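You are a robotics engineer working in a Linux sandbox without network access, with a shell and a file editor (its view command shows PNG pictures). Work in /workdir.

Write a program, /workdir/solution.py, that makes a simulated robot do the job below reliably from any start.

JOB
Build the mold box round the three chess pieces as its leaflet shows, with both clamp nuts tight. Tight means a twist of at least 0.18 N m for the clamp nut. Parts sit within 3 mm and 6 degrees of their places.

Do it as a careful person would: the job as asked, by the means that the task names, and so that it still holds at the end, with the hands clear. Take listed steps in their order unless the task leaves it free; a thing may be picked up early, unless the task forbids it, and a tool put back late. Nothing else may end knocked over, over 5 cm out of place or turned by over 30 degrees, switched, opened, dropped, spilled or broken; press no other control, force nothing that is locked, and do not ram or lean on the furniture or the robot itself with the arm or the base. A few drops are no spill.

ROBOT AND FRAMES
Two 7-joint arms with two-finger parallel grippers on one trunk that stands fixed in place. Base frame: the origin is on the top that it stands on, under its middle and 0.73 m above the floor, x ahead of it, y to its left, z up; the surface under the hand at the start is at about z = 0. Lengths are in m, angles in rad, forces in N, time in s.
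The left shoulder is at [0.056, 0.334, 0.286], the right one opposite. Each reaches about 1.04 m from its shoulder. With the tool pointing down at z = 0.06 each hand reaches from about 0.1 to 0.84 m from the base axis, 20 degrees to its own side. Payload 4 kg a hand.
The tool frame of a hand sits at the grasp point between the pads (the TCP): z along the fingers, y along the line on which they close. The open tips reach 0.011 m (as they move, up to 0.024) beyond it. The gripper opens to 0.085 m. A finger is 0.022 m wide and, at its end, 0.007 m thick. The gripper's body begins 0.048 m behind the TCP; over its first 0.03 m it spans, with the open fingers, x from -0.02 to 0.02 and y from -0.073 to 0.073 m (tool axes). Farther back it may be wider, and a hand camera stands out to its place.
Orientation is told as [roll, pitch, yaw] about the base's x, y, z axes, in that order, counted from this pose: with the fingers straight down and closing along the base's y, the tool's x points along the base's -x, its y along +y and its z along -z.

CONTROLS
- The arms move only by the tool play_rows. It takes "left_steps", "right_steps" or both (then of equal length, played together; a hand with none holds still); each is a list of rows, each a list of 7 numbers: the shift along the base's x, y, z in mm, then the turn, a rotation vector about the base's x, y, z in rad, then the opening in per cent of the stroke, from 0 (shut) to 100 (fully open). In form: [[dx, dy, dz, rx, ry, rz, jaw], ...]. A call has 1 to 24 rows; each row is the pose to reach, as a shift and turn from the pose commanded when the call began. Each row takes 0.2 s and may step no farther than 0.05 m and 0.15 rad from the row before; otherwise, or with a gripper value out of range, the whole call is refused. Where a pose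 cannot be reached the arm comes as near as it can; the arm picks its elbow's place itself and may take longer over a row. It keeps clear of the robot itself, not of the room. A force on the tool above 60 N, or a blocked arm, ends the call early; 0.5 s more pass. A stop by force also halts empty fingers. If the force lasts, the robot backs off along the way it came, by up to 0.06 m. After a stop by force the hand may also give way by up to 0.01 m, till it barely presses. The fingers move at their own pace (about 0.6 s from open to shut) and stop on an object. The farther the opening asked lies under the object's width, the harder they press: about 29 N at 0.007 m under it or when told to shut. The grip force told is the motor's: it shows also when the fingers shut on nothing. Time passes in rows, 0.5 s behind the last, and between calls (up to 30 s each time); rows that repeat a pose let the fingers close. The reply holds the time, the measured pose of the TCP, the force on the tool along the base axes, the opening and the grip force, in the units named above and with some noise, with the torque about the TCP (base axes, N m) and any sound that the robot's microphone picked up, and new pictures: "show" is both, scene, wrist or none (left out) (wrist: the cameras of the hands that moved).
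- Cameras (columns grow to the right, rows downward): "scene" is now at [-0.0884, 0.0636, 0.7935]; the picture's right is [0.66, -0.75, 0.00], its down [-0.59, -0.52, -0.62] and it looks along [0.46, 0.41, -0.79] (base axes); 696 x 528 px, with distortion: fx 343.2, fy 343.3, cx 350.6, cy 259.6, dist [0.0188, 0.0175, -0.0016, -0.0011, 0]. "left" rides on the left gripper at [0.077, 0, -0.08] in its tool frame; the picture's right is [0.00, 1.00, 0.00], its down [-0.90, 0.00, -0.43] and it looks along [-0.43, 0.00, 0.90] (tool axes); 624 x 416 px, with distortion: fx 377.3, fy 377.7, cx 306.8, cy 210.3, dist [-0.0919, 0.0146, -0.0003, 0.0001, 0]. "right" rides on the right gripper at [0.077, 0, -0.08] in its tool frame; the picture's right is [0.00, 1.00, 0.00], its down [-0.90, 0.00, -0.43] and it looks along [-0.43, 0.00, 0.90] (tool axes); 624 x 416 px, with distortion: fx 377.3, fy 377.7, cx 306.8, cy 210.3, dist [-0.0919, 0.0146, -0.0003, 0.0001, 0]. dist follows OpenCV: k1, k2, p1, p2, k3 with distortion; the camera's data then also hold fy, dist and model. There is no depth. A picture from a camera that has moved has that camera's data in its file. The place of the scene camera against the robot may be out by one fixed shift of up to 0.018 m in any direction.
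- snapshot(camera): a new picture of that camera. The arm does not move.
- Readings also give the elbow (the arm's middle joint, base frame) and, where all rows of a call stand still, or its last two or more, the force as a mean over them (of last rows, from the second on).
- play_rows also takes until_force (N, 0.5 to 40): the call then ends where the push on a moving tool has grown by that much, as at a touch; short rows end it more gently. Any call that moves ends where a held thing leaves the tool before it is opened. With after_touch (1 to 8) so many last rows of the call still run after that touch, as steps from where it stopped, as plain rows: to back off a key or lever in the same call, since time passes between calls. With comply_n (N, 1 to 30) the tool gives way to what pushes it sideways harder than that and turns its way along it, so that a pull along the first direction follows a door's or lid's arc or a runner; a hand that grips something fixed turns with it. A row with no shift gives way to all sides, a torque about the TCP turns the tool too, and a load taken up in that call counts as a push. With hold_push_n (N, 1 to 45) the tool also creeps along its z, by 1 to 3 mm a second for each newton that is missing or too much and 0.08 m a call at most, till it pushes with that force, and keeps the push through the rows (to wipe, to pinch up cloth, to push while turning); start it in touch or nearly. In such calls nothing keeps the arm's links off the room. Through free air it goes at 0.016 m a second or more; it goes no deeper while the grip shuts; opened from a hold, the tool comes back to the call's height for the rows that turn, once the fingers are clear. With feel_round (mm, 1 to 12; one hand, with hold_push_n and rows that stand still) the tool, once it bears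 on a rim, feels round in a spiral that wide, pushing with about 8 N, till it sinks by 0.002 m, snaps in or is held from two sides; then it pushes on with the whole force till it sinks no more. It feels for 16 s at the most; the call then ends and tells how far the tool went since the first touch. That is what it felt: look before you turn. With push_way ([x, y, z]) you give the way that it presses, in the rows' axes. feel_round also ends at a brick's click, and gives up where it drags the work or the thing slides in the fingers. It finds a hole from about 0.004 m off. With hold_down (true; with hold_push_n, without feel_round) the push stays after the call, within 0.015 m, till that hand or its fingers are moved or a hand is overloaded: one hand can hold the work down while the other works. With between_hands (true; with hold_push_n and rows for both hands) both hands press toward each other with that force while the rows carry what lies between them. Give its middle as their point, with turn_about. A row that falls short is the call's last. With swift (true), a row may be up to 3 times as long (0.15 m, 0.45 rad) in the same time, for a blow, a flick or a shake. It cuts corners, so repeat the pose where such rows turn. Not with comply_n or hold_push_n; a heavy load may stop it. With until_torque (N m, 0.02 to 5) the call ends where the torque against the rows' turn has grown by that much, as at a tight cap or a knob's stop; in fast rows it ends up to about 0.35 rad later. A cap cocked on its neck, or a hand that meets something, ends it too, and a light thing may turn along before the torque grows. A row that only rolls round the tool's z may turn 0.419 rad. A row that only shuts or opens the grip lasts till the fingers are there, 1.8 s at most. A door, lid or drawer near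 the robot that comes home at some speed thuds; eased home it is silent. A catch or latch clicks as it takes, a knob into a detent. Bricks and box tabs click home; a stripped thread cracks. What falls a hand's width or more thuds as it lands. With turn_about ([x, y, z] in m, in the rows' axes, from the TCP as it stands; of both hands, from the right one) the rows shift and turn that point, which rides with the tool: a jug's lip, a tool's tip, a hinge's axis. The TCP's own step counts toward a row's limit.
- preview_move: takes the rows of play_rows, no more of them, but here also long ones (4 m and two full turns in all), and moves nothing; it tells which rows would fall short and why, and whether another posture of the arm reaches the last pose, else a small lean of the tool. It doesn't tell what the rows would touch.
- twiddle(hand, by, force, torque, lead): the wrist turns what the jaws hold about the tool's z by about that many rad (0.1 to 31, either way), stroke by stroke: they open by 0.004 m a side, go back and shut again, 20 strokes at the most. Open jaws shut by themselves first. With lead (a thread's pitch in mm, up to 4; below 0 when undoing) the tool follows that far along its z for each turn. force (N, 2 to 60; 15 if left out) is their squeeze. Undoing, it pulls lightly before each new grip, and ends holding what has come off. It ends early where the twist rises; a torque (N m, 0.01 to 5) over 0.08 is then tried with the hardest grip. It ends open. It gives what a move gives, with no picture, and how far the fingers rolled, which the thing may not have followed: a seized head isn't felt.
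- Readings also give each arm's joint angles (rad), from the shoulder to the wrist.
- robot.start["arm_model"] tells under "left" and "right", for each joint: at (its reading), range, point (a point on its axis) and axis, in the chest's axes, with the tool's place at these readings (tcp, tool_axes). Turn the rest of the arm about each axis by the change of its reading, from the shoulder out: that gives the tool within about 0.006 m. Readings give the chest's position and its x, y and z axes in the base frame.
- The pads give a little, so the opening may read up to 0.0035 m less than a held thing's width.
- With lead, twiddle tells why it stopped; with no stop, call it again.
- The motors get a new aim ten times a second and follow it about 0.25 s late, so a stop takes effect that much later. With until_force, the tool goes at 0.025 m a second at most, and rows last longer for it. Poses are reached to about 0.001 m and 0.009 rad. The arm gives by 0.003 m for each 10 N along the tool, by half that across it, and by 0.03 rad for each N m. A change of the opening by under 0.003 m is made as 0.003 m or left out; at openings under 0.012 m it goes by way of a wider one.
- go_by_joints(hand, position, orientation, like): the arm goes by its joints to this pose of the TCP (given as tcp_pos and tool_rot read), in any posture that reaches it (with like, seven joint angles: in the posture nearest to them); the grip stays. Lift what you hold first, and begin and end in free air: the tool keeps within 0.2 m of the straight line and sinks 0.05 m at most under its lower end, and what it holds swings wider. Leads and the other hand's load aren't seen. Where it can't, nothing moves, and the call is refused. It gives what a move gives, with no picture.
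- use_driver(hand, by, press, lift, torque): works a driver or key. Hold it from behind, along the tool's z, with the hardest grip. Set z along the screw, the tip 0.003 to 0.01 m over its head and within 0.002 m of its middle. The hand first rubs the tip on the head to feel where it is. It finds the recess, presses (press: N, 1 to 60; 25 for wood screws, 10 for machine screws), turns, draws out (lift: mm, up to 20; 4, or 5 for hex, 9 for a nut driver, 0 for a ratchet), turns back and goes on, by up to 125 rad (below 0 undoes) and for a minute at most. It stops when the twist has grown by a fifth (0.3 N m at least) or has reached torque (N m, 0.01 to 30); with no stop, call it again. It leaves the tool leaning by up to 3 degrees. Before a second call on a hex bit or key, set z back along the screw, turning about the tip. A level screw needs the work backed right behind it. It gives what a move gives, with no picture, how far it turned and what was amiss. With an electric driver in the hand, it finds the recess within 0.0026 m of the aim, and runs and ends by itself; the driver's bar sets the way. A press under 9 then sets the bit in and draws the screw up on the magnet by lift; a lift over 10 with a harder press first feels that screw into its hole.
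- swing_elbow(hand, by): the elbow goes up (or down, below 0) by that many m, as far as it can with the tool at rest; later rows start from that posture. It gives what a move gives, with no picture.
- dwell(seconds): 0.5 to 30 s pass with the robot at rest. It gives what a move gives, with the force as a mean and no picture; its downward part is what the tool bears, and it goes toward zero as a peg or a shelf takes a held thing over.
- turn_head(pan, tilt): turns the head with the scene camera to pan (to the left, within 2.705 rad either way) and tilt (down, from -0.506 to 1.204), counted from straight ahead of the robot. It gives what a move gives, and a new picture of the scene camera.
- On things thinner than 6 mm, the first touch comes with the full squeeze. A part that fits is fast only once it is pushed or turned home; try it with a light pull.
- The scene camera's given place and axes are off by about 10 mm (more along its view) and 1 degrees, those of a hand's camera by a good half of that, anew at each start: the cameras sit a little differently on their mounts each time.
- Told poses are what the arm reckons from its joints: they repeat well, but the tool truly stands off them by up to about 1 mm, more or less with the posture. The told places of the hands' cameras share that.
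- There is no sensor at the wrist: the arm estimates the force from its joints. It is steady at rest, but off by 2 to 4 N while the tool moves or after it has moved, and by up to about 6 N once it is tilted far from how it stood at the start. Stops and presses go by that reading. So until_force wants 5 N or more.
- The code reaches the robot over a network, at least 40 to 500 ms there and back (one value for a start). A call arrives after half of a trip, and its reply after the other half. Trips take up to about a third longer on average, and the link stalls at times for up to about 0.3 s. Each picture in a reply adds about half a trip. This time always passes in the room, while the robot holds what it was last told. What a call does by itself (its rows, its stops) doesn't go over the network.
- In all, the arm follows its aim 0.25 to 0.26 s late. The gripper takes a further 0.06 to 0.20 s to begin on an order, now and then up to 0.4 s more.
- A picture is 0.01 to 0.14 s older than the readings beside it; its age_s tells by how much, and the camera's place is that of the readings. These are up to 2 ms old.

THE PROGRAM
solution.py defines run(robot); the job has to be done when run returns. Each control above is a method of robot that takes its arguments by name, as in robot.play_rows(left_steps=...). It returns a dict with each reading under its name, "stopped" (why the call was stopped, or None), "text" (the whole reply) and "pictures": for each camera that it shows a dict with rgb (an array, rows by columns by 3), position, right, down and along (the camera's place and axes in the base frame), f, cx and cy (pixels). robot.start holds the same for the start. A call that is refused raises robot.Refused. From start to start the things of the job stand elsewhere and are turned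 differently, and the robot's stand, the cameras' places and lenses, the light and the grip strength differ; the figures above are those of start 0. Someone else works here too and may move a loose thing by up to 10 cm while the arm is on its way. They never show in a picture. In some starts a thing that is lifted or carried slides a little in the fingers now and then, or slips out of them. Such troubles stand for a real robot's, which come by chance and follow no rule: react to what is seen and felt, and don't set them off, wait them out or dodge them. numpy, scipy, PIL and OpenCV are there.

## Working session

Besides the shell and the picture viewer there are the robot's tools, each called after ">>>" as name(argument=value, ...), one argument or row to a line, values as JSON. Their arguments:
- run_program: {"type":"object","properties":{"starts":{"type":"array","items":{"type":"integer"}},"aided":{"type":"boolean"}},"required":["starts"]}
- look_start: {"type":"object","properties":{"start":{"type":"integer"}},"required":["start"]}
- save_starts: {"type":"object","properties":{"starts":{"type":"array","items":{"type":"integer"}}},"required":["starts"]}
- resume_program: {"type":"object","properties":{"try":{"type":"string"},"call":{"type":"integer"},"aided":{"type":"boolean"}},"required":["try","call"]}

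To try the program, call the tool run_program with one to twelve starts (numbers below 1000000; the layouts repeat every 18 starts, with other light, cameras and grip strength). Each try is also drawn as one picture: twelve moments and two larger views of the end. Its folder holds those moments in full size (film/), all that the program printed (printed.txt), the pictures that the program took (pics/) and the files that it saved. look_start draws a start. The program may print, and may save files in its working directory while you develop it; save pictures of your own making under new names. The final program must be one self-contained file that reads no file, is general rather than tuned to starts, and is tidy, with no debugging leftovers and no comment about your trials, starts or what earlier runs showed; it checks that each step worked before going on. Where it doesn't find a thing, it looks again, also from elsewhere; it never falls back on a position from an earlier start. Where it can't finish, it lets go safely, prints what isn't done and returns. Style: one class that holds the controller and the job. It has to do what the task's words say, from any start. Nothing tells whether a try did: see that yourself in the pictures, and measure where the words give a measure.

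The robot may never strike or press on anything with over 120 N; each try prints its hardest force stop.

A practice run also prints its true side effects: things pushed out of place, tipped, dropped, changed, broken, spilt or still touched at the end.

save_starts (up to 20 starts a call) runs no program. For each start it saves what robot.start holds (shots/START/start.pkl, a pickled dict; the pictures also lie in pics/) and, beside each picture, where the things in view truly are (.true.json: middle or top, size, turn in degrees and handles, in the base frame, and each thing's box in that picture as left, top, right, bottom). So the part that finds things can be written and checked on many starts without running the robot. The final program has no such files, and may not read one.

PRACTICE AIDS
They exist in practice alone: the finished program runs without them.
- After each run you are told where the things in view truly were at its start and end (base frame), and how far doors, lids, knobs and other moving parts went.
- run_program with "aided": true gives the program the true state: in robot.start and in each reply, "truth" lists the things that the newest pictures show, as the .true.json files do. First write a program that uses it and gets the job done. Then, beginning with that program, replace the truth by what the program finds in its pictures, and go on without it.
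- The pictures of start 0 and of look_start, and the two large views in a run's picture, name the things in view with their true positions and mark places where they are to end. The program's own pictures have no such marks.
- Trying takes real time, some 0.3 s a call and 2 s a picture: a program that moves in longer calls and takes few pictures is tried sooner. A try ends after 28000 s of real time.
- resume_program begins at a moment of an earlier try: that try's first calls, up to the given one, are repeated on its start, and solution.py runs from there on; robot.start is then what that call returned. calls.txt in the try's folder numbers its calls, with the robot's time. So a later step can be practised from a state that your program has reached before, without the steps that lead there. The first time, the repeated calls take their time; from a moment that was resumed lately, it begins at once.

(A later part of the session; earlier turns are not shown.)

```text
                                                                                                                                                                                                                                                                                                                                                                                                                                                                                                                                                                                                                                                                                                                                                                                                                                                                                                                                                                                                                                                                                                                                                                                                                                                                                                                                                                                                                                                                         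                                                                                                                                                                                                                                                                                                                                                                                                                                                                                                                                                                                                                                                                                                                                                                                                                                                                                                                                                                                                                                                                                                                       end

start 123: the program ran to its end; ended at 1135 s after 486 calls; force stops 0; side effects: none; picture: runs/033_start123/film.png
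truly, at the start (base frame, m): mold base middle [0.43, -0.07, 0.049], turned -180.0 degrees; resin rook middle [0.296, 0.16, 0.025], turned -38.0 degrees; resin bishop middle [0.155, -0.286, 0.028], turned -101.0 degrees; resin pawn middle [0.234, 0.012, 0.022], turned -138.0 degrees; corner post middle [0.531, 0.175, 0.035], turned -96.0 degrees; corner post middle [0.137, -0.025, 0.035], turned 81.0 degrees; corner post middle [0.214, 0.071, 0.035], turned 89.0 degrees; corner post middle [0.218, -0.135, 0.035], turned 86.0 degrees; long wall middle [0.725, -0.075, 0.035], turned -90.0 degrees; long wall middle [0.645, -0.075, 0.035], turned -90.0 degrees; short wall middle [0.685, -0.075, 0.035], turned -90.0 degrees; short wall middle [0.605, -0.075, 0.035], turned -90.0 degrees; top frame middle [0.447, 0.07, 0.016], turned -179.0 degrees; clamp nut middle [0.632, 0.201, 0.007], turned -87.0 degrees; clamp nut middle [0.487, -0.16, 0.007], turned -112.0 degrees; leaflet middle [0.424, -0.295, 0.133], turned 179.0 degrees
truly, at the end (base frame, m): mold base middle [0.43, -0.07, 0.049], turned 180.0 degrees; resin rook middle [0.469, -0.07, 0.036], turned -39.0 degrees; resin bishop middle [0.429, -0.07, 0.039], turned 3.0 degrees; corner post middle [0.499, -0.034, 0.043], turned 180.0 degrees; corner post middle [0.499, -0.106, 0.043], turned 90.0 degrees; long wall middle [0.431, -0.106, 0.047], turned 0.0 degrees; long wall middle [0.431, -0.033, 0.047], turned 180.0 degrees; short wall middle [0.498, -0.07, 0.047], turned -90.0 degrees; top frame middle [0.431, -0.07, 0.082], turned 180.0 degrees; clamp nut middle [0.632, 0.201, 0.007], turned -87.0 degrees; clamp nut middle [0.487, -0.16, 0.007], turned -112.0 degrees
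                                                                                                                                                                                                                                                                                                                                                                                                                                                                                                                                                                                                                                                                                                                                                                                                                                                                                                                                                                                                                                                                                                                                                                                                                                                                                                                                                                                                                                                                                                                                                                                                                                                                                                                                                                                                                                                                                                                                                                                                                                                                                                                                                                                                                                                                                                                                                                                                                                                                                                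                                                                                                end

start 124: the program ran to its end; ended at 983 s after 444 calls; force stops 0; side effects: none; picture: runs/033_start124/film.png
truly, at the start (base frame, m): mold base middle [0.361, 0.462, 0.049], turned -88.0 degrees; resin rook middle [0.314, 0.272, 0.025], turned 145.0 degrees; resin bishop middle [0.545, 0.209, 0.028], turned -83.0 degrees; resin pawn middle [0.453, 0.414, 0.022], turned -161.0 degrees; corner post middle [0.47, 0.2, 0.035], turned -69.0 degrees; corner post middle [0.165, 0.316, 0.035], turned -5.0 degrees; corner post middle [0.192, 0.194, 0.035], turned 87.0 degrees; corner post middle [0.451, 0.352, 0.035], turned 77.0 degrees; long wall middle [0.375, 0.775, 0.035], turned 0.0 degrees; long wall middle [0.375, 0.695, 0.035], turned 0.0 degrees; short wall middle [0.375, 0.735, 0.035], turned 0.0 degrees; short wall middle [0.375, 0.655, 0.035], turned 0.0 degrees; top frame middle [0.23, 0.48, 0.016], turned -90.0 degrees; clamp nut middle [0.501, 0.757, 0.007], turned -139.0 degrees; clamp nut middle [0.174, 0.719, 0.007], turned 12.0 degrees; small thumb nut middle [0.321, -0.152, 0.084], turned -90.0 degrees
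truly, at the end (base frame, m): mold base middle [0.361, 0.461, 0.049], turned -88.0 degrees; resin rook middle [0.36, 0.501, 0.036], turned -154.0 degrees; resin bishop middle [0.362, 0.46, 0.039], turned -22.0 degrees; resin pawn middle [0.362, 0.422, 0.033], turned -159.0 degrees; corner post middle [0.4, 0.395, 0.043], turned -178.0 degrees; corner post middle [0.328, 0.392, 0.043], turned 1.0 degrees; corner post middle [0.323, 0.528, 0.043], turned -88.0 degrees; corner post middle [0.395, 0.531, 0.043], turned -178.0 degrees; long wall middle [0.326, 0.461, 0.047], turned -88.0 degrees; long wall middle [0.398, 0.462, 0.047], turned -88.0 degrees; short wall middle [0.363, 0.393, 0.047], turned 2.0 degrees; short wall middle [0.359, 0.53, 0.047], turned 2.0 degrees; top frame middle [0.361, 0.461, 0.082], turned -88.0 degrees; clamp nut middle [0.501, 0.757, 0.007], turned -139.0 degrees; clamp nut middle [0.174, 0.719, 0.007], turned 12.0 degrees; white insert carton middle [0.005, -0.665, 0.01], turned 4.0 degrees
truly, parts that move: brown flat box inner wall turns from 90 (shut) to 0 (open) degrees: -0 at the start, -0 to -0 on the way, -0 at the end
                                                                                                                                                                                                                                                                                                                                                                                                                                                                                                                                                                                                                                                                                                                                                                                                                                                                                                                                                                                                                                                                                                                                                                                                                                                              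                                                                                                                                                                                                                                                                                                                                                                                                                                                                                                                                                                                                                                                                                                                                                                                                                                                                                                                                                                                                                                                                                                                                                                                                                                                                                                                                  end

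start 125: the program ran to its end; ended at 1011 s after 389 calls; force stops 0; side effects: none; picture: runs/033_start125/film.png
truly, at the start (base frame, m): mold base middle [0.387, 0.096, 0.049], turned -85.0 degrees; resin rook middle [0.636, -0.073, 0.025], turned -149.0 degrees; resin bishop middle [0.386, -0.108, 0.028], turned -60.0 degrees; resin pawn middle [0.238, -0.059, 0.022], turned 149.0 degrees; corner post middle [0.448, -0.145, 0.035], turned -175.0 degrees; corner post middle [0.316, -0.116, 0.035], turned 77.0 degrees; corner post middle [0.107, -0.025, 0.035], turned 144.0 degrees; corner post middle [0.596, -0.205, 0.035], turned 50.0 degrees; long wall middle [0.375, 0.425, 0.035], turned 0.0 degrees; long wall middle [0.375, 0.345, 0.035], turned 0.0 degrees; short wall middle [0.375, 0.385, 0.035], turned 0.0 degrees; short wall middle [0.375, 0.305, 0.035], turned 0.0 degrees; top frame middle [0.24, 0.11, 0.016], turned -90.0 degrees; clamp nut middle [0.078, 0.121, 0.007], turned -84.0 degrees; clamp nut middle [0.202, 0.437, 0.007], turned -3.0 degrees; leaflet middle [0.596, 0.192, 0.133], turned -92.0 degrees
truly, at the end (base frame, m): mold base middle [0.387, 0.096, 0.049], turned -85.0 degrees; resin rook middle [0.636, -0.073, 0.025], turned -149.0 degrees; resin bishop middle [0.386, -0.108, 0.028], turned -60.0 degrees; corner post middle [0.448, -0.145, 0.035], turned -175.0 degrees; corner post middle [0.316, -0.116, 0.035], turned 77.0 degrees; corner post middle [0.596, -0.205, 0.035], turned 50.0 degrees; long wall middle [0.375, 0.425, 0.035], turned 0.0 degrees; long wall middle [0.375, 0.345, 0.035], turned 0.0 degrees; short wall middle [0.375, 0.385, 0.035], turned 0.0 degrees; short wall middle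 [0.375, 0.305, 0.035], turned 0.0 degrees; top frame middle [0.24, 0.11, 0.016], turned -90.0 degrees; clamp nut middle [0.078, 0.121, 0.007], turned -84.0 degrees; clamp nut middle [0.202, 0.437, 0.007], turned -3.0 degrees
                                                                                                                                                                                                                                                                                                                                                                                                                                                                                                                                                                                                                                                                                                                                                                                                                                                                                                                                                                                                                                                                                                                                                                                                                                                                                                                                                                                                                                                                                                                                                                                                                                                                                                                                                                                                                                                                                                                                                                                                                                                                                                                                                                                                                                                              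                                                                                                                                                                                                                                                                                                                                  end

start 126: the program ran to its end; ended at 998 s after 427 calls; force stops 0; side effects: none; picture: runs/033_start126/film.png
truly, at the start (base frame, m): mold base middle [0.365, 0.438, 0.049], turned -92.0 degrees; resin rook middle [0.317, 0.217, 0.025], turned -173.0 degrees; resin bishop middle [0.204, 0.129, 0.028], turned -50.0 degrees; resin pawn middle [0.454, 0.291, 0.022], turned -94.0 degrees; corner post middle [0.211, 0.559, 0.035], turned 72.0 degrees; corner post middle [0.118, 0.194, 0.035], turned -22.0 degrees; corner post middle [0.568, 0.151, 0.035], turned -161.0 degrees; corner post middle [0.343, 0.267, 0.035], turned 174.0 degrees; long wall middle [0.375, 0.725, 0.035], turned 0.0 degrees; long wall middle [0.375, 0.645, 0.035], turned 0.0 degrees; short wall middle [0.375, 0.685, 0.035], turned 0.0 degrees; short wall middle [0.375, 0.605, 0.035], turned 0.0 degrees; top frame middle [0.224, 0.354, 0.016], turned -85.0 degrees; clamp nut middle [0.348, 0.78, 0.007], turned 126.0 degrees; clamp nut middle [0.137, 0.569, 0.007], turned 85.0 degrees; small thumb nut middle [0.321, -0.202, 0.084], turned -90.0 degrees
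truly, at the end (base frame, m): mold base middle [0.365, 0.438, 0.049], turned -92.0 degrees; resin rook middle [0.367, 0.476, 0.036], turned 48.0 degrees; resin bishop middle [0.365, 0.436, 0.039], turned 98.0 degrees; resin pawn middle [0.363, 0.399, 0.033], turned -65.0 degrees; corner post middle [0.404, 0.505, 0.043], turned 178.0 degrees; corner post middle [0.326, 0.372, 0.043], turned -2.0 degrees; corner post middle [0.332, 0.507, 0.043], turned -90.0 degrees; corner post middle [0.399, 0.368, 0.043], turned 88.0 degrees; long wall middle [0.402, 0.435, 0.047], turned -92.0 degrees; long wall middle [0.329, 0.44, 0.047], turned -92.0 degrees; short wall middle [0.368, 0.506, 0.046], turned 5.0 degrees; short wall middle [0.363, 0.37, 0.047], turned -3.0 degrees; top frame middle [0.365, 0.437, 0.082], turned 88.0 degrees; white insert carton middle [0.005, -0.715, 0.01], turned 4.0 degrees; brown flat box left front ear middle [0.171, -0.688, 0.002], turned to -0.0 degrees (shut 90.0, open 0.0)
truly, parts that move: brown flat box left front ear turns from 90 (shut) to 0 (open) degrees: -0 at the start, -0 to -0 on the way, -0 at the end
                                                                                                                                                                                                                                                                                                                                                                                                                                                                                                                                                                                                                                                                                                                                                                                                                                                                                                                                                                                                                                                                                                                                                                                                                                                                              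                                                                                                                                                                                                                                                                                                                                                                                                                                                                                                                                                                                                                                                                                                                                                                                                                                                                                                                                                                                                                                                                                                                                                                                                                                                                                                                  end

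start 127: the program ran to its end; ended at 1189 s after 517 calls; force stops 0; side effects: none; picture: runs/033_start127/film.png
truly, at the start (base frame, m): mold base middle [0.37, 0.43, 0.049], turned -90.0 degrees; resin rook middle [0.275, 0.191, 0.025], turned -145.0 degrees; resin bishop middle [0.268, 0.287, 0.028], turned 178.0 degrees; resin pawn middle [0.582, 0.168, 0.022], turned 27.0 degrees; corner post middle [0.101, 0.225, 0.035], turned 89.0 degrees; corner post middle [0.22, 0.238, 0.035], turned -94.0 degrees; corner post middle [0.411, 0.182, 0.035], turned 76.0 degrees; corner post middle [0.454, 0.501, 0.035], turned -99.0 degrees; long wall middle [0.375, 0.725, 0.035], turned 0.0 degrees; long wall middle [0.375, 0.645, 0.035], turned 0.0 degrees; short wall middle [0.375, 0.685, 0.035], turned 0.0 degrees; short wall middle [0.375, 0.605, 0.035], turned 0.0 degrees; top frame middle [0.232, 0.446, 0.016], turned -90.0 degrees; clamp nut middle [0.146, 0.541, 0.007], turned -25.0 degrees; clamp nut middle [0.144, 0.358, 0.007], turned -180.0 degrees; small thumb nut middle [0.321, -0.202, 0.084], turned -90.0 degrees
truly, at the end (base frame, m): mold base middle [0.37, 0.43, 0.049], turned -90.0 degrees; resin rook middle [0.371, 0.469, 0.036], turned -39.0 degrees; resin bishop middle [0.37, 0.428, 0.039], turned -91.0 degrees; resin pawn middle [0.371, 0.391, 0.033], turned -99.0 degrees; corner post middle [0.334, 0.498, 0.043], turned -90.0 degrees; corner post middle [0.335, 0.362, 0.043], turned 0.0 degrees; corner post middle [0.407, 0.361, 0.043], turned 90.0 degrees; corner post middle [0.407, 0.498, 0.043], turned -180.0 degrees; long wall middle [0.334, 0.429, 0.047], turned -90.0 degrees; long wall middle [0.407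, 0.431, 0.047], turned -90.0 degrees; short wall middle [0.37, 0.498, 0.047], turned -180.0 degrees; short wall middle [0.371, 0.362, 0.047], turned 0.0 degrees; top frame middle [0.371, 0.429, 0.082], turned -90.0 degrees; clamp nut middle [0.144, 0.358, 0.007], turned -180.0 degrees; white insert carton middle [0.005, -0.715, 0.01], turned 4.0 degrees; brown flat box left front ear middle [0.171, -0.688, 0.002], turned to -0.0 degrees (shut 90.0, open 0.0)
truly, parts that move: brown flat box left front ear turns from 90 (shut) to 0 (open) degrees: -0 at the start, -0 to -0 on the way, -0 at the end
                                                                                                                                                                                                                                                                                                                                                                                                                                                                                                                                                                                                                                                                                                                                                                                                                                                                                                                                                                                                                                                                                                                                                                                                                                                                                                                                                                                                                                                                                                                                                                                                                                                                                                                                                                                                                                                            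                                                                                                                                                                                                                                                                                                                                                                                                                                                                                                                                                                                                                                                                                                                                    end

start 128: the program ran to its end; ended at 950 s after 422 calls; force stops 0; side effects: none; picture: runs/033_start128/film.png
truly, at the start (base frame, m): mold base middle [0.386, 0.055, 0.049], turned -85.0 degrees; resin rook middle [0.113, -0.13, 0.025], turned -29.0 degrees; resin bishop middle [0.081, 0.051, 0.028], turned -127.0 degrees; resin pawn middle [0.208, -0.18, 0.022], turned 164.0 degrees; corner post middle [0.414, -0.15, 0.035], turned -19.0 degrees; corner post middle [0.273, -0.048, 0.035], turned 110.0 degrees; corner post middle [0.139, 0.163, 0.035], turned 119.0 degrees; corner post middle [0.592, -0.175, 0.035], turned -37.0 degrees; long wall middle [0.375, 0.425, 0.035], turned 0.0 degrees; long wall middle [0.375, 0.345, 0.035], turned 0.0 degrees; short wall middle [0.375, 0.385, 0.035], turned 0.0 degrees; short wall middle [0.375, 0.305, 0.035], turned 0.0 degrees; top frame middle [0.23, 0.13, 0.016], turned -90.0 degrees; clamp nut middle [0.212, 0.29, 0.007], turned -160.0 degrees; clamp nut middle [0.361, 0.221, 0.007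], turned -129.0 degrees; leaflet middle [0.577, 0.104, 0.133], turned -86.0 degrees
truly, at the end (base frame, m): mold base middle [0.386, 0.055, 0.049], turned -85.0 degrees; resin rook middle [0.383, 0.094, 0.036], turned 51.0 degrees; resin bishop middle [0.386, 0.053, 0.039], turned -56.0 degrees; resin pawn middle [0.39, 0.016, 0.033], turned -175.0 degrees; corner post middle [0.357, -0.016, 0.043], turned 5.0 degrees; corner post middle [0.428, -0.009, 0.043], turned 95.0 degrees; corner post middle [0.416, 0.126, 0.043], turned -175.0 degrees; corner post middle [0.344, 0.12, 0.043], turned -84.0 degrees; long wall middle [0.422, 0.058, 0.047], turned -85.0 degrees; long wall middle [0.351, 0.051, 0.047], turned -85.0 degrees; short wall middle [0.38, 0.123, 0.046], turned -87.0 degrees; short wall middle [0.392, -0.012, 0.047], turned 5.0 degrees; top frame middle [0.386, 0.055, 0.082], turned -84.0 degrees; clamp nut middle [0.212, 0.29, 0.007], turned -160.0 degrees; clamp nut middle [0.361, 0.221, 0.007], turned -129.0 degrees; small thumb nut middle [0.278, -0.53, 0.084], turned -90.0 degrees
                                                                                                                                                                                                                                                                                                                                                                                                                                                                                                                                                                                                                                                                                                                                                                                                                                                                                                                                                                                                                                                                                                                                                                                                                                                                                                                       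                                                                                                                                                                                                                                                                                                                                                                                                                                                                                                                                                                                                                                                                                                                                                                                                                                                                                                                                                                                                                                                                                                                                                                                                                                                                         end

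start 129: the program ran to its end; ended at 1018 s after 454 calls; force stops 0; side effects: none; picture: runs/033_start129/film.png
truly, at the start (base frame, m): mold base middle [0.32, 0.48, 0.049], turned -90.0 degrees; resin rook middle [0.391, 0.312, 0.025], turned -74.0 degrees; resin bishop middle [0.304, 0.273, 0.028], turned 173.0 degrees; resin pawn middle [0.413, 0.442, 0.022], turned 102.0 degrees; corner post middle [0.149, 0.317, 0.035], turned 170.0 degrees; corner post middle [0.216, 0.278, 0.035], turned -18.0 degrees; corner post middle [0.379, 0.2, 0.035], turned 121.0 degrees; corner post middle [0.209, 0.21, 0.035], turned -155.0 degrees; long wall middle [0.325, 0.775, 0.035], turned 0.0 degrees; long wall middle [0.325, 0.695, 0.035], turned 0.0 degrees; short wall middle [0.325, 0.735, 0.035], turned 0.0 degrees; short wall middle [0.325, 0.655, 0.035], turned 0.0 degrees; top frame middle [0.18, 0.48, 0.016], turned -90.0 degrees; clamp nut middle [0.075, 0.684, 0.007], turned -97.0 degrees; clamp nut middle [0.126, 0.689, 0.007], turned -17.0 degrees; small thumb nut middle [0.271, -0.152, 0.084], turned -90.0 degrees
truly, at the end (base frame, m): mold base middle [0.321, 0.48, 0.049], turned -90.0 degrees; resin rook middle [0.321, 0.519, 0.036], turned -74.0 degrees; resin bishop middle [0.321, 0.478, 0.039], turned -33.0 degrees; resin pawn middle [0.32, 0.441, 0.033], turned 42.0 degrees; corner post middle [0.285, 0.548, 0.043], turned -90.0 degrees; corner post middle [0.357, 0.411, 0.043], turned 90.0 degrees; corner post middle [0.357, 0.548, 0.043], turned -180.0 degrees; corner post middle [0.284, 0.411, 0.043], turned -1.0 degrees; long wall middle [0.285, 0.481, 0.047], turned -90.0 degrees; long wall middle [0.357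, 0.48, 0.047], turned -90.0 degrees; short wall middle [0.32, 0.412, 0.047], turned 0.0 degrees; short wall middle [0.321, 0.548, 0.047], turned -1.0 degrees; top frame middle [0.321, 0.479, 0.082], turned -90.0 degrees; clamp nut middle [0.075, 0.684, 0.007], turned -97.0 degrees; clamp nut middle [0.126, 0.689, 0.007], turned -17.0 degrees; brown flat box left front ear middle [0.121, -0.638, 0.002], turned to -0.0 degrees (shut 90.0, open 0.0)
truly, parts that move: brown flat box left front ear turns from 90 (shut) to 0 (open) degrees: -0 at the start, -0 to -0 on the way, -0 at the end; brown flat box inner wall turns from 90 (shut) to 0 (open) degrees: -0 at the start, -0 to -0 on the way, -0 at the end; brown flat box front wall turns from 90 (shut) to 0 (open) degrees: -0 at the start, -0 to -0 on the way, -0 at the end
                                                                                                                                                                                                                                                                                                                                                                                                                                                                                                                                                                                                                                                                                                                                                                                                                                                                                                                                                                                                                                                                                                                                                                                                                                                                                                                                                                                                                                                                                                                                                                                                                      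                                                                                                                                                                                                                                                                                                                                                                                                                                                                                                                                                                                                                                                                                                                                                                                                                                                                                                                                                                          end

start 130: the program ran to its end; ended at 553 s after 202 calls; force stops 0; side effects: none; picture: runs/033_start130/film.png
truly, at the start (base frame, m): mold base middle [0.322, 0.574, 0.049], turned -78.0 degrees; resin rook middle [0.274, 0.333, 0.025], turned -89.0 degrees; resin bishop middle [0.42, 0.373, 0.028], turned -156.0 degrees; resin pawn middle [0.413, 0.275, 0.022], turned -173.0 degrees; corner post middle [0.129, 0.435, 0.035], turned 177.0 degrees; corner post middle [0.188, 0.348, 0.035], turned 1.0 degrees; corner post middle [0.349, 0.331, 0.035], turned 101.0 degrees; corner post middle [0.357, 0.399, 0.035], turned 46.0 degrees; long wall middle [0.325, 0.875, 0.035], turned 0.0 degrees; long wall middle [0.325, 0.795, 0.035], turned 0.0 degrees; short wall middle [0.325, 0.835, 0.035], turned 0.0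 degrees; short wall middle [0.325, 0.755, 0.035], turned 0.0 degrees; top frame middle [0.18, 0.58, 0.016], turned -90.0 degrees; clamp nut middle [0.138, 0.822, 0.007], turned -147.0 degrees; clamp nut middle [0.091, 0.598, 0.007], turned 137.0 degrees; small thumb nut middle [0.271, -0.052, 0.084], turned -90.0 degrees
truly, at the end (base frame, m): mold base middle [0.322, 0.574, 0.049], turned -78.0 degrees; resin rook middle [0.314, 0.613, 0.036], turned -107.0 degrees; resin bishop middle [0.323, 0.572, 0.039], turned -54.0 degrees; resin pawn middle [0.264, 0.534, 0.01], turned 180.0 degrees; corner post middle [0.129, 0.435, 0.035], turned 177.0 degrees; corner post middle [0.188, 0.348, 0.035], turned 1.0 degrees; corner post middle [0.349, 0.331, 0.035], turned 101.0 degrees; corner post middle [0.357, 0.399, 0.035], turned 46.0 degrees; long wall middle [0.325, 0.875, 0.035], turned 0.0 degrees; top frame middle [0.18, 0.58, 0.016], turned -90.0 degrees; clamp nut middle [0.138, 0.822, 0.007], turned -147.0 degrees; clamp nut middle [0.091, 0.598, 0.007], turned 137.0 degrees; brown flat box inner wall middle [0.063, -0.65, 0.002], turned to -0.0 degrees (shut 90.0, open 0.0); brown flat box wall top middle [0.092, -0.65, 0.002], turned to -0.0 degrees (shut 90.0, open 0.0); white insert carton middle [-0.045, -0.565, 0.01], turned 4.0 degrees; teal pulley middle [-0.045, -0.65, 0.01], turned 180.0 degrees
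truly, parts that move: brown flat box inner wall turns from 90 (shut) to 0 (open) degrees: -0 at the start, -0 to -0 on the way, -0 at the end; brown flat box wall top turns from 90 (shut) to 0 (open) degrees: -0 at the start, -0 to -0 on the way, -0 at the end
                                                                                                                                                                                                                                                                                                                                                                                                                                                                                                                                                                                                                                                                                                                                                                                                                                                                                                                                                                                                                                                                                                                                                                                                                                                                                                                                                                                                                                                                                                                                                                                                                                                                                                                                                                                                                                                                                                                                                                                                                                                                                                                                                                                                                         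                                                                                                                                                                                                                                                                                                                                                                       end

start 131: the program ran to its end; ended at 1609 s after 674 calls; force stops 0; side effects: none; picture: runs/033_start131/film.png
truly, at the start (base frame, m): mold base middle [0.373, 0.052, 0.049], turned -105.0 degrees; resin rook middle [0.437, -0.29, 0.025], turned 94.0 degrees; resin bishop middle [0.359, -0.188, 0.028], turned -122.0 degrees; resin pawn middle [0.232, -0.243, 0.022], turned -52.0 degrees; corner post middle [0.279, -0.209, 0.035], turned -24.0 degrees; corner post middle [0.259, -0.105, 0.035], turned 97.0 degrees; corner post middle [0.49, -0.201, 0.035], turned -134.0 degrees; corner post middle [0.251, -0.147, 0.035], turned 60.0 degrees; long wall middle [0.375, 0.325, 0.035], turned 0.0 degrees; long wall middle [0.375, 0.245, 0.035], turned 0.0 degrees; short wall middle [0.375, 0.285, 0.035], turned 0.0 degrees; short wall middle [0.375, 0.205, 0.035], turned 0.0 degrees; top frame middle [0.184, 0.054, 0.016], turned -97.0 degrees; clamp nut middle [0.213, 0.243, 0.007], turned 29.0 degrees; clamp nut middle [0.185, 0.326, 0.007], turned 1.0 degrees; leaflet middle [0.582, 0.063, 0.133], turned -94.0 degrees
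truly, at the end (base frame, m): mold base middle [0.373, 0.052, 0.049], turned -105.0 degrees; resin rook middle [0.383, 0.089, 0.036], turned 109.0 degrees; resin bishop middle [0.373, 0.051, 0.039], turned -62.0 degrees; resin pawn middle [0.363, 0.014, 0.033], turned -7.0 degrees; corner post middle [0.39, -0.023, 0.043], turned 75.0 degrees; corner post middle [0.425, 0.109, 0.043], turned 165.0 degrees; corner post middle [0.321, -0.004, 0.043], turned -14.0 degrees; corner post middle [0.356, 0.127, 0.043], turned -104.0 degrees; long wall middle [0.339, 0.061, 0.047], turned -105.0 degrees; long wall middle [0.407, 0.042, 0.047], turned -105.0 degrees; short wall middle [0.39, 0.118, 0.047], turned -15.0 degrees; short wall middle [0.356, -0.013, 0.047], turned 165.0 degrees; top frame middle [0.373, 0.052, 0.082], turned -105.0 degrees; clamp nut middle [0.213, 0.243, 0.007], turned 29.0 degrees; clamp nut middle [0.185, 0.326, 0.007], turned 1.0 degrees; small thumb nut middle [0.278, -0.63, 0.084], turned -90.0 degrees
                                                                                                                                                                                                                                                                                                                                                                                                                                                                                                                                                                                                                                                                                                                                                                                                                                                                                                                                                                                                                                                                                                                                                                                                                                                                                                                                                                                                        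                                                                                                                                                                                                                                                                                                                                                                                                                                                                                                                                                                                                                                                                                                                                                                                                                                                                                                                                                                                                                                                                                                                                                                                        end
```

```bash
cd /workdir; grep -E "TROUBLE|Not done|built and|SOUND|is not in its|DROPPED|GIVE UP" runs/033*/printed.txt | sed 's/runs\/033_start//; s/printed.txt://' | cut -c1-150
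```

```text
120/[ 80 t230 c27 w231] GIVE UP bishop
120/[ 80 t230 c27 w231] TROUBLE RuntimeError('the bishop has shifted in the fingers')
120/[223 t586 c52 w592] GIVE UP short wall
120/[223 t586 c53 w592] TROUBLE RuntimeError('the short wall has shifted in the fingers')
120/Not done: a nut is not in place; a nut is not in place; the clamp nuts were not felt to be tight
121/[110 t314 c54 w342] GIVE UP pawn
121/[110 t314 c55 w342] TROUBLE RuntimeError('the pawn has shifted in the fingers')
121/[113 t321 c55 w351]    SOUND None , 0.0], [0.0, 0.0, 1.0]] | head pan, tilt: [0.845, 1.0] | heard: thud | stopped (right hand): the held thing lef
121/[336 t943 c116 w853] TROUBLE RuntimeError('no pawn was found')
121/[582 t1573 c180 w1291] TROUBLE RuntimeError('no pawn was found')
121/[823 t2242 c239 w1774] TROUBLE RuntimeError('no pawn was found')
121/[1051 t2800 c298 w2173] TROUBLE RuntimeError('no pawn was found')
121/Not done: a pawn is not in place; a post is not in place; a post is not in place; a post is not in place; a post is not in place; a short wall is 
122/[ 70 t216 c21 w199] GIVE UP rook
122/[ 70 t216 c21 w200] TROUBLE RuntimeError('the rook has shifted in the fingers')
122/[272 t698 c51 w698] GIVE UP long wall
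122/[272 t698 c52 w699] TROUBLE RuntimeError('the long wall has shifted in the fingers')
122/Not done: a nut is not in place; a nut is not in place; the clamp nuts were not felt to be tight
123/[100 t255 c30 w266] GIVE UP pawn
123/[100 t255 c31 w267] TROUBLE RuntimeError('the pawn has shifted in the fingers')
123/[174 t426 c46 w430] TROUBLE RuntimeError('the pawn is not where it was')
123/[329 t733 c72 w765] GIVE UP long wall
123/[329 t733 c73 w766] TROUBLE RuntimeError('the long wall has shifted in the fingers')
123/Not done: a nut is not in place; a nut is not in place; the clamp nuts were not felt to be tight
124/[ 82 t221 c32 w236] GIVE UP bishop
124/[ 82 t221 c33 w236] TROUBLE RuntimeError('the bishop has shifted in the fingers')
124/[289 t648 c87 w729] GIVE UP long wall
124/[289 t648 c87 w730] TROUBLE RuntimeError('the long wall has shifted in the fingers')
124/Not done: a nut is not in place; a nut is not in place; the clamp nuts were not felt to be tight
125/[316 t900 c93 w753] TROUBLE RuntimeError('no rook was found')
125/[334 t927 c101 w780] TROUBLE RuntimeError('the mold base was not found')
125/[352 t955 c110 w809] TROUBLE RuntimeError('the mold base was not found')
125/[370 t983 c119 w837] TROUBLE RuntimeError('the mold base was not found')
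125/[388 t1010 c127 w862] TROUBLE RuntimeError('the mold base was not found')
125/Not done: a rook is not in place; a bishop is not in place; a pawn is not in place; a post is not in place; a post is not in place; a post is not 
126/[ 64 t198 c30 w214] GIVE UP rook
126/[ 64 t198 c31 w215] TROUBLE RuntimeError('the rook has shifted in the fingers')
126/[225 t550 c75 w617] GIVE UP short wall
126/[225 t550 c76 w618] TROUBLE RuntimeError('the short wall has shifted in the fingers')
126/[385 t897 c131 w992] GIVE UP frame
126/[385 t897 c132 w992] TROUBLE RuntimeError('the frame has shifted in the fingers')
126/Not done: a nut is not in place; a nut is not in place; the clamp nuts were not felt to be tight
127/[108 t284 c45 w308] GIVE UP pawn
127/[108 t284 c46 w308] TROUBLE RuntimeError('the pawn has shifted in the fingers')
127/[208 t512 c76 w561]    SOUND None 0, 0.0], [0.0, 0.0, 1.0]] | head pan, tilt: [0.86, 1.0] | heard: thud | stopped (right hand): the held thing lef
127/[208 t521 c76 w561] TROUBLE RuntimeError('the post slipped out of the fingers')
127/[227 t563 c81 w602] TROUBLE RuntimeError('the fingers did not get round the post')
127/[265 t644 c85 w664] TROUBLE RuntimeError('the fingers did not get round the post')
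127/[288 t695 c89 w703] TROUBLE RuntimeError('the fingers did not get round the post')
127/[357 t848 c99 w833] GIVE UP short wall
127/[357 t848 c100 w835] TROUBLE RuntimeError('the short wall has shifted in the fingers')
127/Not done: a nut is not in place; a nut is not in place; the clamp nuts were not felt to be tight
128/[ 94 t248 c31 w253] GIVE UP bishop
128/[ 94 t248 c31 w253] TROUBLE RuntimeError('the bishop has shifted in the fingers')
128/[248 t576 c54 w586] GIVE UP short wall
128/[248 t576 c54 w587] TROUBLE RuntimeError('the short wall has shifted in the fingers')
128/Not done: a nut is not in place; a nut is not in place; the clamp nuts were not felt to be tight
129/[124 t307 c41 w307] GIVE UP bishop
129/[124 t307 c42 w308] TROUBLE RuntimeError('the bishop has shifted in the fingers')
129/[286 t670 c99 w706] GIVE UP short wall
129/[286 t670 c99 w706] TROUBLE RuntimeError('the short wall has shifted in the fingers')
129/Not done: a nut is not in place; a nut is not in place; the clamp nuts were not felt to be tight
130/[139 t383 c43 w370]    SOUND None 0, 0.0, 1.0]] | head pan, tilt: [1.051, 1.002] | heard: thud | stopped in row 16 (left hand): the held thing lef
130/[139 t387 c43 w370] TROUBLE RuntimeError('the pawn slipped out of the fingers')
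130/[166 t449 c54 w428] TROUBLE RuntimeError('there is no way to take the pawn')
130/[177 t478 c62 w461] TROUBLE RuntimeError('there is no way to take the pawn')
130/[188 t507 c70 w491] TROUBLE RuntimeError('there is no way to take the pawn')
130/[200 t537 c77 w523] TROUBLE RuntimeError('there is no way to take the pawn')
130/Not done: a pawn is not in place; a post is not in place; a post is not in place; a post is not in place; a post is not in place; a short wall is 
131/[149 t367 c39 w349] GIVE UP post
131/[149 t367 c40 w350] TROUBLE RuntimeError('the post has shifted in the fingers')
131/[183 t470 c47 w449] TROUBLE RuntimeError('the left hand found no way')
131/[294 t747 c67 w709]    SOUND None .0, 0.0, 1.0]] | head pan, tilt: [0.176, 1.002] | heard: thud | stopped in row 7 (left hand): the held thing lef
131/[294 t749 c67 w709] TROUBLE RuntimeError('the post slipped out of the fingers')
131/[319 t802 c70 w749]    SOUND None 0, 0.0, 1.0]] | head pan, tilt: [0.176, 1.002] | heard: thud | stopped in row 11 (left hand): the held thing lef
131/[319 t805 c70 w749] TROUBLE RuntimeError('the post slipped out of the fingers')
131/[388 t971 c82 w884] GIVE UP short wall
131/[388 t971 c83 w884] TROUBLE RuntimeError('the short wall has shifted in the fingers')
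131/[524 t1290 c108 w1155] TROUBLE RuntimeError('the long wall slipped out of the fingers')
131/[568 t1382 c114 w1220] TROUBLE RuntimeError('the long wall slipped out of the fingers')
131/Not done: a nut is not in place; a nut is not in place; the clamp nuts were not felt to be tight
```

```bash
cd /workdir; cut -c1-200 runs/033_start125/printed.txt | head -120
```

```text
wall 18:26:33 /workdir/runs/033_start125
[  2 t11 c0 w7] unwind left [-1.5  -0.09  0.08  1.58  0.    1.66 -0.02]
[  4 t21 c0 w16] unwind right [-1.5  -0.1   0.09  1.59  0.01  1.65 -0.02]
[ 10 t44 c6 w45] travel left [0.37  0.108 0.171] [ 0.    0.31 -1.81] J [-2.12 -0.47 -2.79  1.8   0.14  1.04 -2.1 ]
[ 11 t44 c7 w47] find_base left [383.2 104.2   3.3] [  0.1  -0.  -84.6] 0.99 470 0.22
[ 13 t55 c7 w54] unwind left [ 0.12  0.21 -0.03  1.25  0.01  1.67  0.  ]
[ 14 t60 c7 w57] travel left [0.408 0.194 0.181] [-0.    0.3   0.94] J [-0.08  0.42 -0.32  1.84 -0.17  1.02  2.09]
[ 15 t60 c7 w60] find_base left [387.6  86.    3.5] [ -0.2   0.5 -84.6] 0.99 368 0.19
[ 16 t66 c7 w63] travel left [0.351 0.086 0.191] [0.   0.3  2.51] J [ 0.9   0.13  0.22  2.2  -0.03  0.5  -0.03]
[ 17 t66 c8 w64] find_base left [396.3  95.6   3.4] [ -0.4  -0.2 -84.6] 0.98 468 0.2
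[ 18 t72 c8 w67] travel left [0.442 0.133 0.201] [-0.    0.3   0.15] J [ 0.1   0.62 -0.43  1.46  0.06  1.35  2.48]
[ 19 t72 c8 w69] find_base left [380.8  88.6   3.4] [ -0.1   0.7 -84.6] 1.0 482 0.26
[ 21 t84 c8 w76] unwind left [-1.57 -0.09  0.02  1.58 -0.    1.65 -0.01]
[ 24 t96 c8 w83] travel right [ 0.411 -0.004  0.171] [-0.    0.3  -1.03] J [ 0.6   0.53  0.07  1.66 -0.41  0.99  1.81]
[ 25 t96 c9 w85] find_base right [384.2  99.2   3.9] [ -0.3   0.2 -85.2] 1.0 319 0.13
[ 27 t103 c9 w89] travel right [0.338 0.123 0.181] [ 0.    0.31 -2.6 ] J [ 1.28  0.48  0.24  1.72  0.06  0.69 -0.58]
[ 28 t103 c9 w90] find_base right [391.4 100.    3.4] [ -0.    0.6 -85.2] 1.0 469 0.13
[ 30 t110 c9 w94] travel right [0.368 0.113 0.191] [0.   0.3  2.11] J [ 1.28  0.77  0.36  1.17  0.02  1.38 -2.03]
[ 31 t110 c9 w95] find_base right [392.7  91.6   3.3] [  0.4  -0.2 -85.2] 1.0 473 0.15
[ 34 t123 c10 w102] travel right [0.439 0.129 0.201] [-0.    0.3   0.15] J [ 0.75  1.   -0.12  0.63 -0.09  1.75  2.46]
[ 35 t123 c10 w104] find_base right [382.2  92.5   3.4] [ -0.4  -0.2 -85.2] 1.0 483 0.19
[ 35 t123 c10 w104] mounts {'left': '[7.7 6.7 4.6] [-0.  -0.4 -0.1]', 'right': '[0.7 3.3 4. ] [-0.4  0.3 -0.5]'}
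[ 35 t123 c10 w104]    leaflet [507.5 208.3   0. ] [ -0.5  -0.3 -94.6] False err [ 8.8  9.  -1.3] yaw -3 tilt 0
[ 35 t123 c10 w104]    leaflet [ 477.5 -511.5   -0.1] [ -0.    0.4 -87.7] False err [ -22.  -700.6   -0.6] yaw 4 tilt 0
[ 35 t123 c10 w104]    base [387.6  95.4   0. ] [  0.    0.  -84.6] False err [ 0.6 -0.6 -0.5] yaw 0 tilt 0
[ 36 t127 c10 w107] travel right [0.266 0.073 0.231] [-0.    0.3  -1.03] J [ 0.93  0.33  0.04  1.76 -0.36  0.96  1.42]
[ 39 t134 c10 w112] travel right [0.191 0.108 0.231] [ 0.    0.3  -2.99] J [ 1.67  0.37  0.27  1.72  0.23  0.99 -1.39]
[ 41 t138 c11 w116] travel right [0.343 0.312 0.231] [ 0.    0.3  -2.21] J [ 1.18  0.8  -0.03  0.94  0.11  1.11 -0.29]
[ 44 t151 c11 w125] unwind right [-1.54 -0.09  0.04  1.58  0.    1.65 -0.01]
[ 46 t159 c11 w130] travel left [0.384 0.4   0.231] [0.   0.3  1.33] J [-0.74  0.3  -0.39  1.84 -0.15  1.2   2.24]
[ 49 t168 c15 w144] travel left [0.47  0.182 0.306] [0.   0.6  2.51] J [-0.38 -0.   -0.52  2.05 -0.5   0.6   0.84]
[ 52 t174 c15 w151] travel left [0.23  0.121 0.321] [0.   0.31 0.54] J [-0.14  0.01 -0.7   1.85 -0.26  1.42  2.09]
[ 55 t180 c16 w156] travel left [ 0.399 -0.096  0.321] [0.   0.3  1.33] J [ 0.51  0.48 -0.4   1.26 -0.07  1.25  0.98]
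[ 57 t184 c16 w161] travel left [0.38  0.384 0.321] [0.   0.31 1.72] J [-0.42  0.09  0.04  1.77 -0.3   1.39  1.95]
[ 58 t184 c19 w169]    leaflet [502.4 195.6   0.5] [ -0.5  -0.4 -92.1] False err [ 4.   0.8 -0.8] yaw -0 tilt 0
[ 58 t184 c19 w169]    leaflet [ 503.9 -530.     0.2] [ -0.3   0.7 -84.3] False err [   4.7 -713.9   -0.8] yaw 8 tilt 0
[ 58 t184 c19 w169]    base [387.6  95.4   0. ] [  0.    0.  -84.6] False err [ 0.6 -0.6 -0.5] yaw 0 tilt 0
[ 58 t184 c19 w169]    frame [241.  110.   12.7] [ 0.1  0.1 89.8] False err [1.  0.  0.7] yaw 180 tilt 0
[ 58 t184 c19 w169]    rest [241. 110.   0.] [ 0.   0.  89.8] False 
[ 58 t184 c19 w169]    rack [375.8 364.5   0. ] [0.  0.  0.2] False 
[ 58 t184 c19 w169]    short wall [376.  304.5   4. ] [0.  0.  0.2] False err [ 1.  -0.5  0. ] yaw 0 tilt 0
[ 58 t184 c19 w169]    long wall [375.8 344.5   4. ] [0.  0.  0.2] False err [ 0.8 -0.5  0. ] yaw 0 tilt 0
[ 58 t184 c19 w169]    short wall [375.7 384.5   4. ] [0.  0.  0.2] False err [ 0.7 -0.5  0. ] yaw 0 tilt 0
[ 58 t184 c19 w169]    long wall [375.6 424.5   4. ] [0.  0.  0.2] False err [ 0.6 -0.5  0. ] yaw 0 tilt 0
[ 58 t184 c19 w169]    post [ 316.7 -115.9    0. ] [ 0.  -0.  75.5] False err [ 0.8  0.1 -0.5] yaw -1 tilt 0
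[ 58 t184 c19 w169]    bishop [ 387.  -108.8   -0. ] [-0.  0. -0.] False err [ 1.  -0.8 -0.5] yaw 60 tilt 0
[ 58 t184 c19 w169]    pawn [238.7 -59.7  -0.1] [ 0. -0. -0.] False err [ 0.7 -0.7  0.1] yaw -149 tilt 0
[ 58 t184 c19 w169]    post [108.3 -25.7   0. ] [-0.  -0.  56.8] False err [ 1.3 -0.7 -0.5] yaw -87 tilt 0
[ 58 t184 c19 w169]    nut [ 78.7 120.3  -0.1] [-0. -0. -0.] False err [ 0.7 -0.7 -0.1] yaw 84 tilt 0
[ 58 t184 c19 w169]    nut [203.1 435.6  -0.1] [-0. -0. -0.] False err [ 1.1 -1.4 -0.1] yaw 3 tilt 0
[ 58 t184 c19 w169]    post [ 448.5 -145.3   -0. ] [   0.     0.  -175.3] False err [ 0.5 -0.3 -0.5] yaw -0 tilt 0
[ 58 t184 c19 w169]    post [ 596.8 -204.6    0. ] [ 0.  -0.  50.6] False err [ 0.8  0.4 -0.5] yaw 1 tilt 0
[ 58 t184 c19 w169]    rook [658.6 557.2   0. ] [-0.  0.  0.] False err [ 22.6 630.2  -1.5] yaw 149 tilt 0
[ 58 t184 c20 w171] plan rook [0.659 0.557] 0.75 left lean 0/0 w27  -> base [0.384 0.134 0.011] tilt 0
[ 58 t184 c20 w171] plan_step rook [0.659 0.557] 0.75 left lean 0/0 w27  -> base [0.384 0.134 0.011] tilt 0
[ 59 t192 c20 w176] travel left [0.659 0.557 0.166] [0.   0.   1.05] J [-0.37  0.91 -0.    0.88  0.    1.34  2.46]
[ 60 t192 c20 w178]   forget rook [0.659 0.557 0.   ]
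[ 60 t192 c21 w179] measure rook False [658.6 557.2   0. ] [-0.  0.  0.] err [ 22.6 630.2  -1.5] yaw 149 tilt 0
[ 60 t192 c21 w179] approached NONE
[ 60 t192 c21 w179] filled [('resin rook', array([191. , 231.5,  25. ]), 0, [0.0, 0.049]), ('resin bishop', array([202.4, -20.7,  28. ]), 0, [0.0, 0.055]), ('resin pawn', array([ 139.7, -163.4,   22. 
[ 61 t198 c21 w183] travel left [0.61  0.569 0.281] [0.   0.31 2.9 ] J [-0.36  0.56  0.29  1.24 -0.41  1.18  0.96]
[ 65 t207 c21 w189] travel left [0.614 0.523 0.155] [ 0.   -0.3  -0.64] J [-0.21  0.72  0.47  1.41 -0.68  1.06 -1.6 ]
[ 67 t211 c21 w193] travel left [0.647 0.535 0.155] [ 0.   -0.29 -1.81] J [-0.38  1.04  0.24  0.68 -0.42  1.64 -0.79]
[ 69 t217 c21 w197] travel left [0.627 0.513 0.138] [0.   0.01 2.51] J [-0.34  0.83 -0.06  1.15  0.05  1.17  0.92]
[ 70 t217 c22 w198] examined ['rook'] [0.64  0.504 0.02 ]
[ 72 t224 c22 w203] travel left [0.647 0.509 0.281] [ 0.    0.31 -1.81] J [ 0.    0.68  0.35  1.04  0.06  1.31 -1.08]
[ 74 t228 c22 w207] travel left [0.513 0.406 0.155] [ 0.   -0.3  -0.64] J [-0.06  0.44  0.36  1.92 -0.6   0.74 -1.69]
[ 78 t243 c23 w219] travel left [0.512 0.37  0.155] [ 0.   -0.29  0.54] J [-0.28  0.42 -0.39  1.98  0.59  0.61  2.07]
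[ 81 t256 c24 w230] unwind left [-0.5   0.22  0.06  1.24 -0.02  1.68  0.02]
[ 82 t259 c24 w233] travel left [0.563 0.482 0.162] [ 0.   -0.6  -1.81] J [-0.51  0.94  0.06  1.   -0.45  1.65 -0.7 ]
[ 83 t259 c25 w235] examined ['rook'] [0.539 0.386 0.02 ]
[ 84 t263 c25 w237] travel left [0.421 0.534 0.155] [ 0.   -0.3  -1.42] J [-0.55  0.53  0.23  1.74 -0.4   1.1  -0.74]
[ 86 t269 c25 w242] travel left [0.452 0.484 0.155] [ 0.   -0.3   2.51] J [-0.37  0.58 -0.23  1.65  0.36  1.16  0.61]
[ 89 t275 c25 w247] travel left [0.407 0.477 0.155] [ 0.   -0.29  0.94] J [-0.35  0.25 -0.12  2.2   0.47  0.5   2.06]
[ 90 t275 c27 w251] examined ['rook'] [0.426 0.503 0.02 ]
[ 91 t280 c27 w254] travel left [0.47  0.605 0.281] [0.   0.3  1.33] J [-0.77  0.66 -0.13  1.05 -0.11  1.68  2.47]
[ 93 t286 c27 w260] travel left [0.697 0.308 0.296] [0.   0.01 2.9 ] J [ 0.08  0.88  0.18  0.52 -0.14  1.74  0.25]
[ 96 t293 c28 w267] unwind left [-0.33  0.22  0.02  1.24 -0.01  1.68  0.02]
[ 97 t297 c28 w270] travel left [0.706 0.465 0.155] [-0.   -0.29 -1.03] J [-0.24  0.92  0.26  0.94 -0.52  1.29 -1.57]
[ 98 t297 c28 w271] examined ['rook'] [0.723 0.437 0.02 ]
[ 99 t302 c29 w274] travel left [0.504 0.334 0.162] [ 0.   -0.59 -0.64] J [-0.28  0.35  0.08  2.2  -1.18  0.55 -1.14]
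[102 t308 c29 w279] travel left [0.499 0.224 0.162] [-0.   -0.6   0.54] J [ 0.88  0.42  0.38  2.12 -2.26 -0.5  -1.86]
[105 t315 c30 w284] travel left [0.504 0.334 0.162] [ 0.   -0.59 -0.64] J [-0.06  0.36  0.35  2.21 -1.26  0.65 -1.06]
[106 t315 c31 w286] examined ['rook'] [0.583 0.275 0.02 ]
[106 t315 c31 w287] examined ['rook'] [0.724 0.187 0.02 ]
[108 t329 c33 w296] unwind left [ 0.4   0.21 -0.03  1.25  0.01  1.68  0.  ]
[109 t335 c33 w299] travel left [0.53  0.169 0.155] [ 0.   -0.29  0.15] J [ 0.13  0.5  -0.41  1.83  0.6   0.69  2.08]
[112 t348 c34 w312] unwind left [-0.18  0.22  0.04  1.25 -0.01  1.68  0.02]
[113 t353 c34 w315] travel left [0.511 0.259 0.162] [-0.   -0.59 -1.03] J [-0.15  0.43  0.09  2.05 -1.    0.72 -1.09]
[115 t359 c34 w319] travel left [0.503 0.094 0.162] [-0.   -0.6   0.94] J [ 1.12  0.7   0.46  1.59 -2.78 -1.   -1.89]
[116 t359 c35 w320] examined ['rook'] [0.562 0.174 0.02 ]
[117 t364 c36 w323] travel left [0.522 0.08  0.162] [ 0.   -0.6   0.15] J [ 1.03  0.5   0.37  1.96 -2.4  -0.41 -1.52]
[119 t366 c36 w326] travel left [0.522 0.08  0.162] [ 0.   -0.6   0.15] J [ 1.03  0.5   0.37  1.96 -2.4  -0.41 -1.53]
[122 t375 c36 w332] travel left [ 0.417 -0.028  0.146] [ 0.   1.2 -2.6] J [ 1.09  1.04 -0.46  1.58 -1.81 -1.73  0.44]
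[123 t375 c37 w334] examined ['rook'] [0.62  0.094 0.02 ]
[125 t382 c37 w338] travel left [0.466 0.268 0.281] [ 0.    0.31 -1.42] J [ 0.13  0.39 -0.32  1.54 -2.76 -1.42  0.89]
[128 t397 c38 w348] unwind left [-0.62  0.22  0.02  1.24 -0.01  1.68  0.02]
[130 t404 c38 w352] travel left [0.308 0.565 0.281] [-0.    0.3   0.15] J [-0.41  0.31  0.3   1.63  0.07  1.48 -2.6 ]
[134 t418 c39 w361] travel left [0.251 0.366 0.281] [0.   0.31 1.72] J [ 0.99 -0.62  0.97  2.17  0.21  1.27  1.27]
[137 t427 c39 w367] travel left [0.429 0.247 0.29 ] [ 0.   -0.59 -0.64] J [ 1.54 -0.54  1.11  2.22  0.56  0.63  3.06]
[141 t439 c39 w375] travel left [0.41  0.07  0.281] [ 0.    0.3  -2.99] J [ 1.47  0.25  0.83  1.78  0.05  0.98 -0.85]
[144 t446 c39 w380] travel left [0.27  0.125 0.281] [0.   0.3  1.33] J [ 1.58 -0.18  0.99  2.09 -0.16  1.05  1.3 ]
[148 t458 c40 w389] travel left [-0.018  0.444  0.305] [-0.   -0.29 -1.03] J [-1.42 -0.22  0.58  2.08  0.08  1.55 -0.16]
[151 t466 c40 w394] unwind left [-1.57 -0.09  0.02  1.58  0.    1.65 -0.01]
[153 t474 c40 w399] travel right [ 0.61  -0.17   0.281] [ 0.    0.3  -2.99] J [ 0.25  0.44 -0.09  1.42  0.11  0.98 -0.22]
[155 t478 c40 w402] travel right [ 0.451 -0.114  0.281] [0.   0.31 1.72] J [ 0.87  0.46  0.29  1.41  0.15  1.43 -2.05]
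[158 t488 c41 w409] travel right [0.107 0.065 0.281] [ 0.    0.31 -0.24] J [ 1.02  0.27 -0.26  1.69 -0.25  1.23  1.72]
[160 t493 c41 w413] travel right [ 0.247 -0.211  0.281] [ 0.    0.31 -1.81] J [ 0.47 -0.32  0.2   2.24 -0.23  1.08  1.16]
[163 t502 c41 w419] travel right [ 0.01  -0.17   0.281] [ 0.    0.3  -2.99] J [ 1.5  -0.26 -0.63  2.16  0.14  1.31 -2.  ]
[166 t510 c42 w426] travel right [ 0.47  -0.355  0.281] [0.   0.3  1.33] J [ 0.45  0.35  0.42  1.58  0.16  1.33 -1.9 ]
[170 t522 c42 w434] travel right [ 0.266 -0.452  0.281] [ 0.    0.31 -1.42] J [ 1.04 -0.09  1.78  1.98 -0.11  1.38  2.48]
[173 t535 c42 w443] unwind right [-1.49 -0.09  0.09  1.58  0.01  1.65 -0.02]
[175 t541 c42 w447] travel left [0.61  0.55  0.201] [ 0.    0.3  -2.99] J [-0.57  0.57 -0.23  1.49  0.08  0.79  0.19]
[177 t547 c42 w452] travel left [0.632 0.524 0.155] [ 0.   -0.3  -0.64] J [-0.32  0.73  0.26  1.35 -0.53  1.01 -1.73]
[179 t552 c43 w456] travel left [0.649 0.493 0.138] [ 0.    0.01 -2.21] J [-0.24  0.85  0.06  1.09 -0.05  1.19 -0.64]
[181 t557 c43 w459] travel left [0.646 0.514 0.138] [0.   0.01 2.51] J [-0.44  0.88 -0.29  1.08  0.24  1.21  0.8 ]
[182 t557 c45 w466] examined ['rook', 'nut'] [0.658 0.505 0.02 ]
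[183 t565 c46 w472] travel left [0.515 0.473 0.155] [-0.   -0.29  1.72] J [-0.36  0.6  -0.38  1.66  0.59  1.04  1.13]
[184 t565 c46 w473] examined ['rook', 'nut'] [0.51  0.505 0.02 ]
[186 t570 c46 w476] travel left [0.633 0.6   0.201] [0.   0.3  2.11] J [-0.63  0.88 -0.11  0.89 -0.22  1.39  1.63]
```

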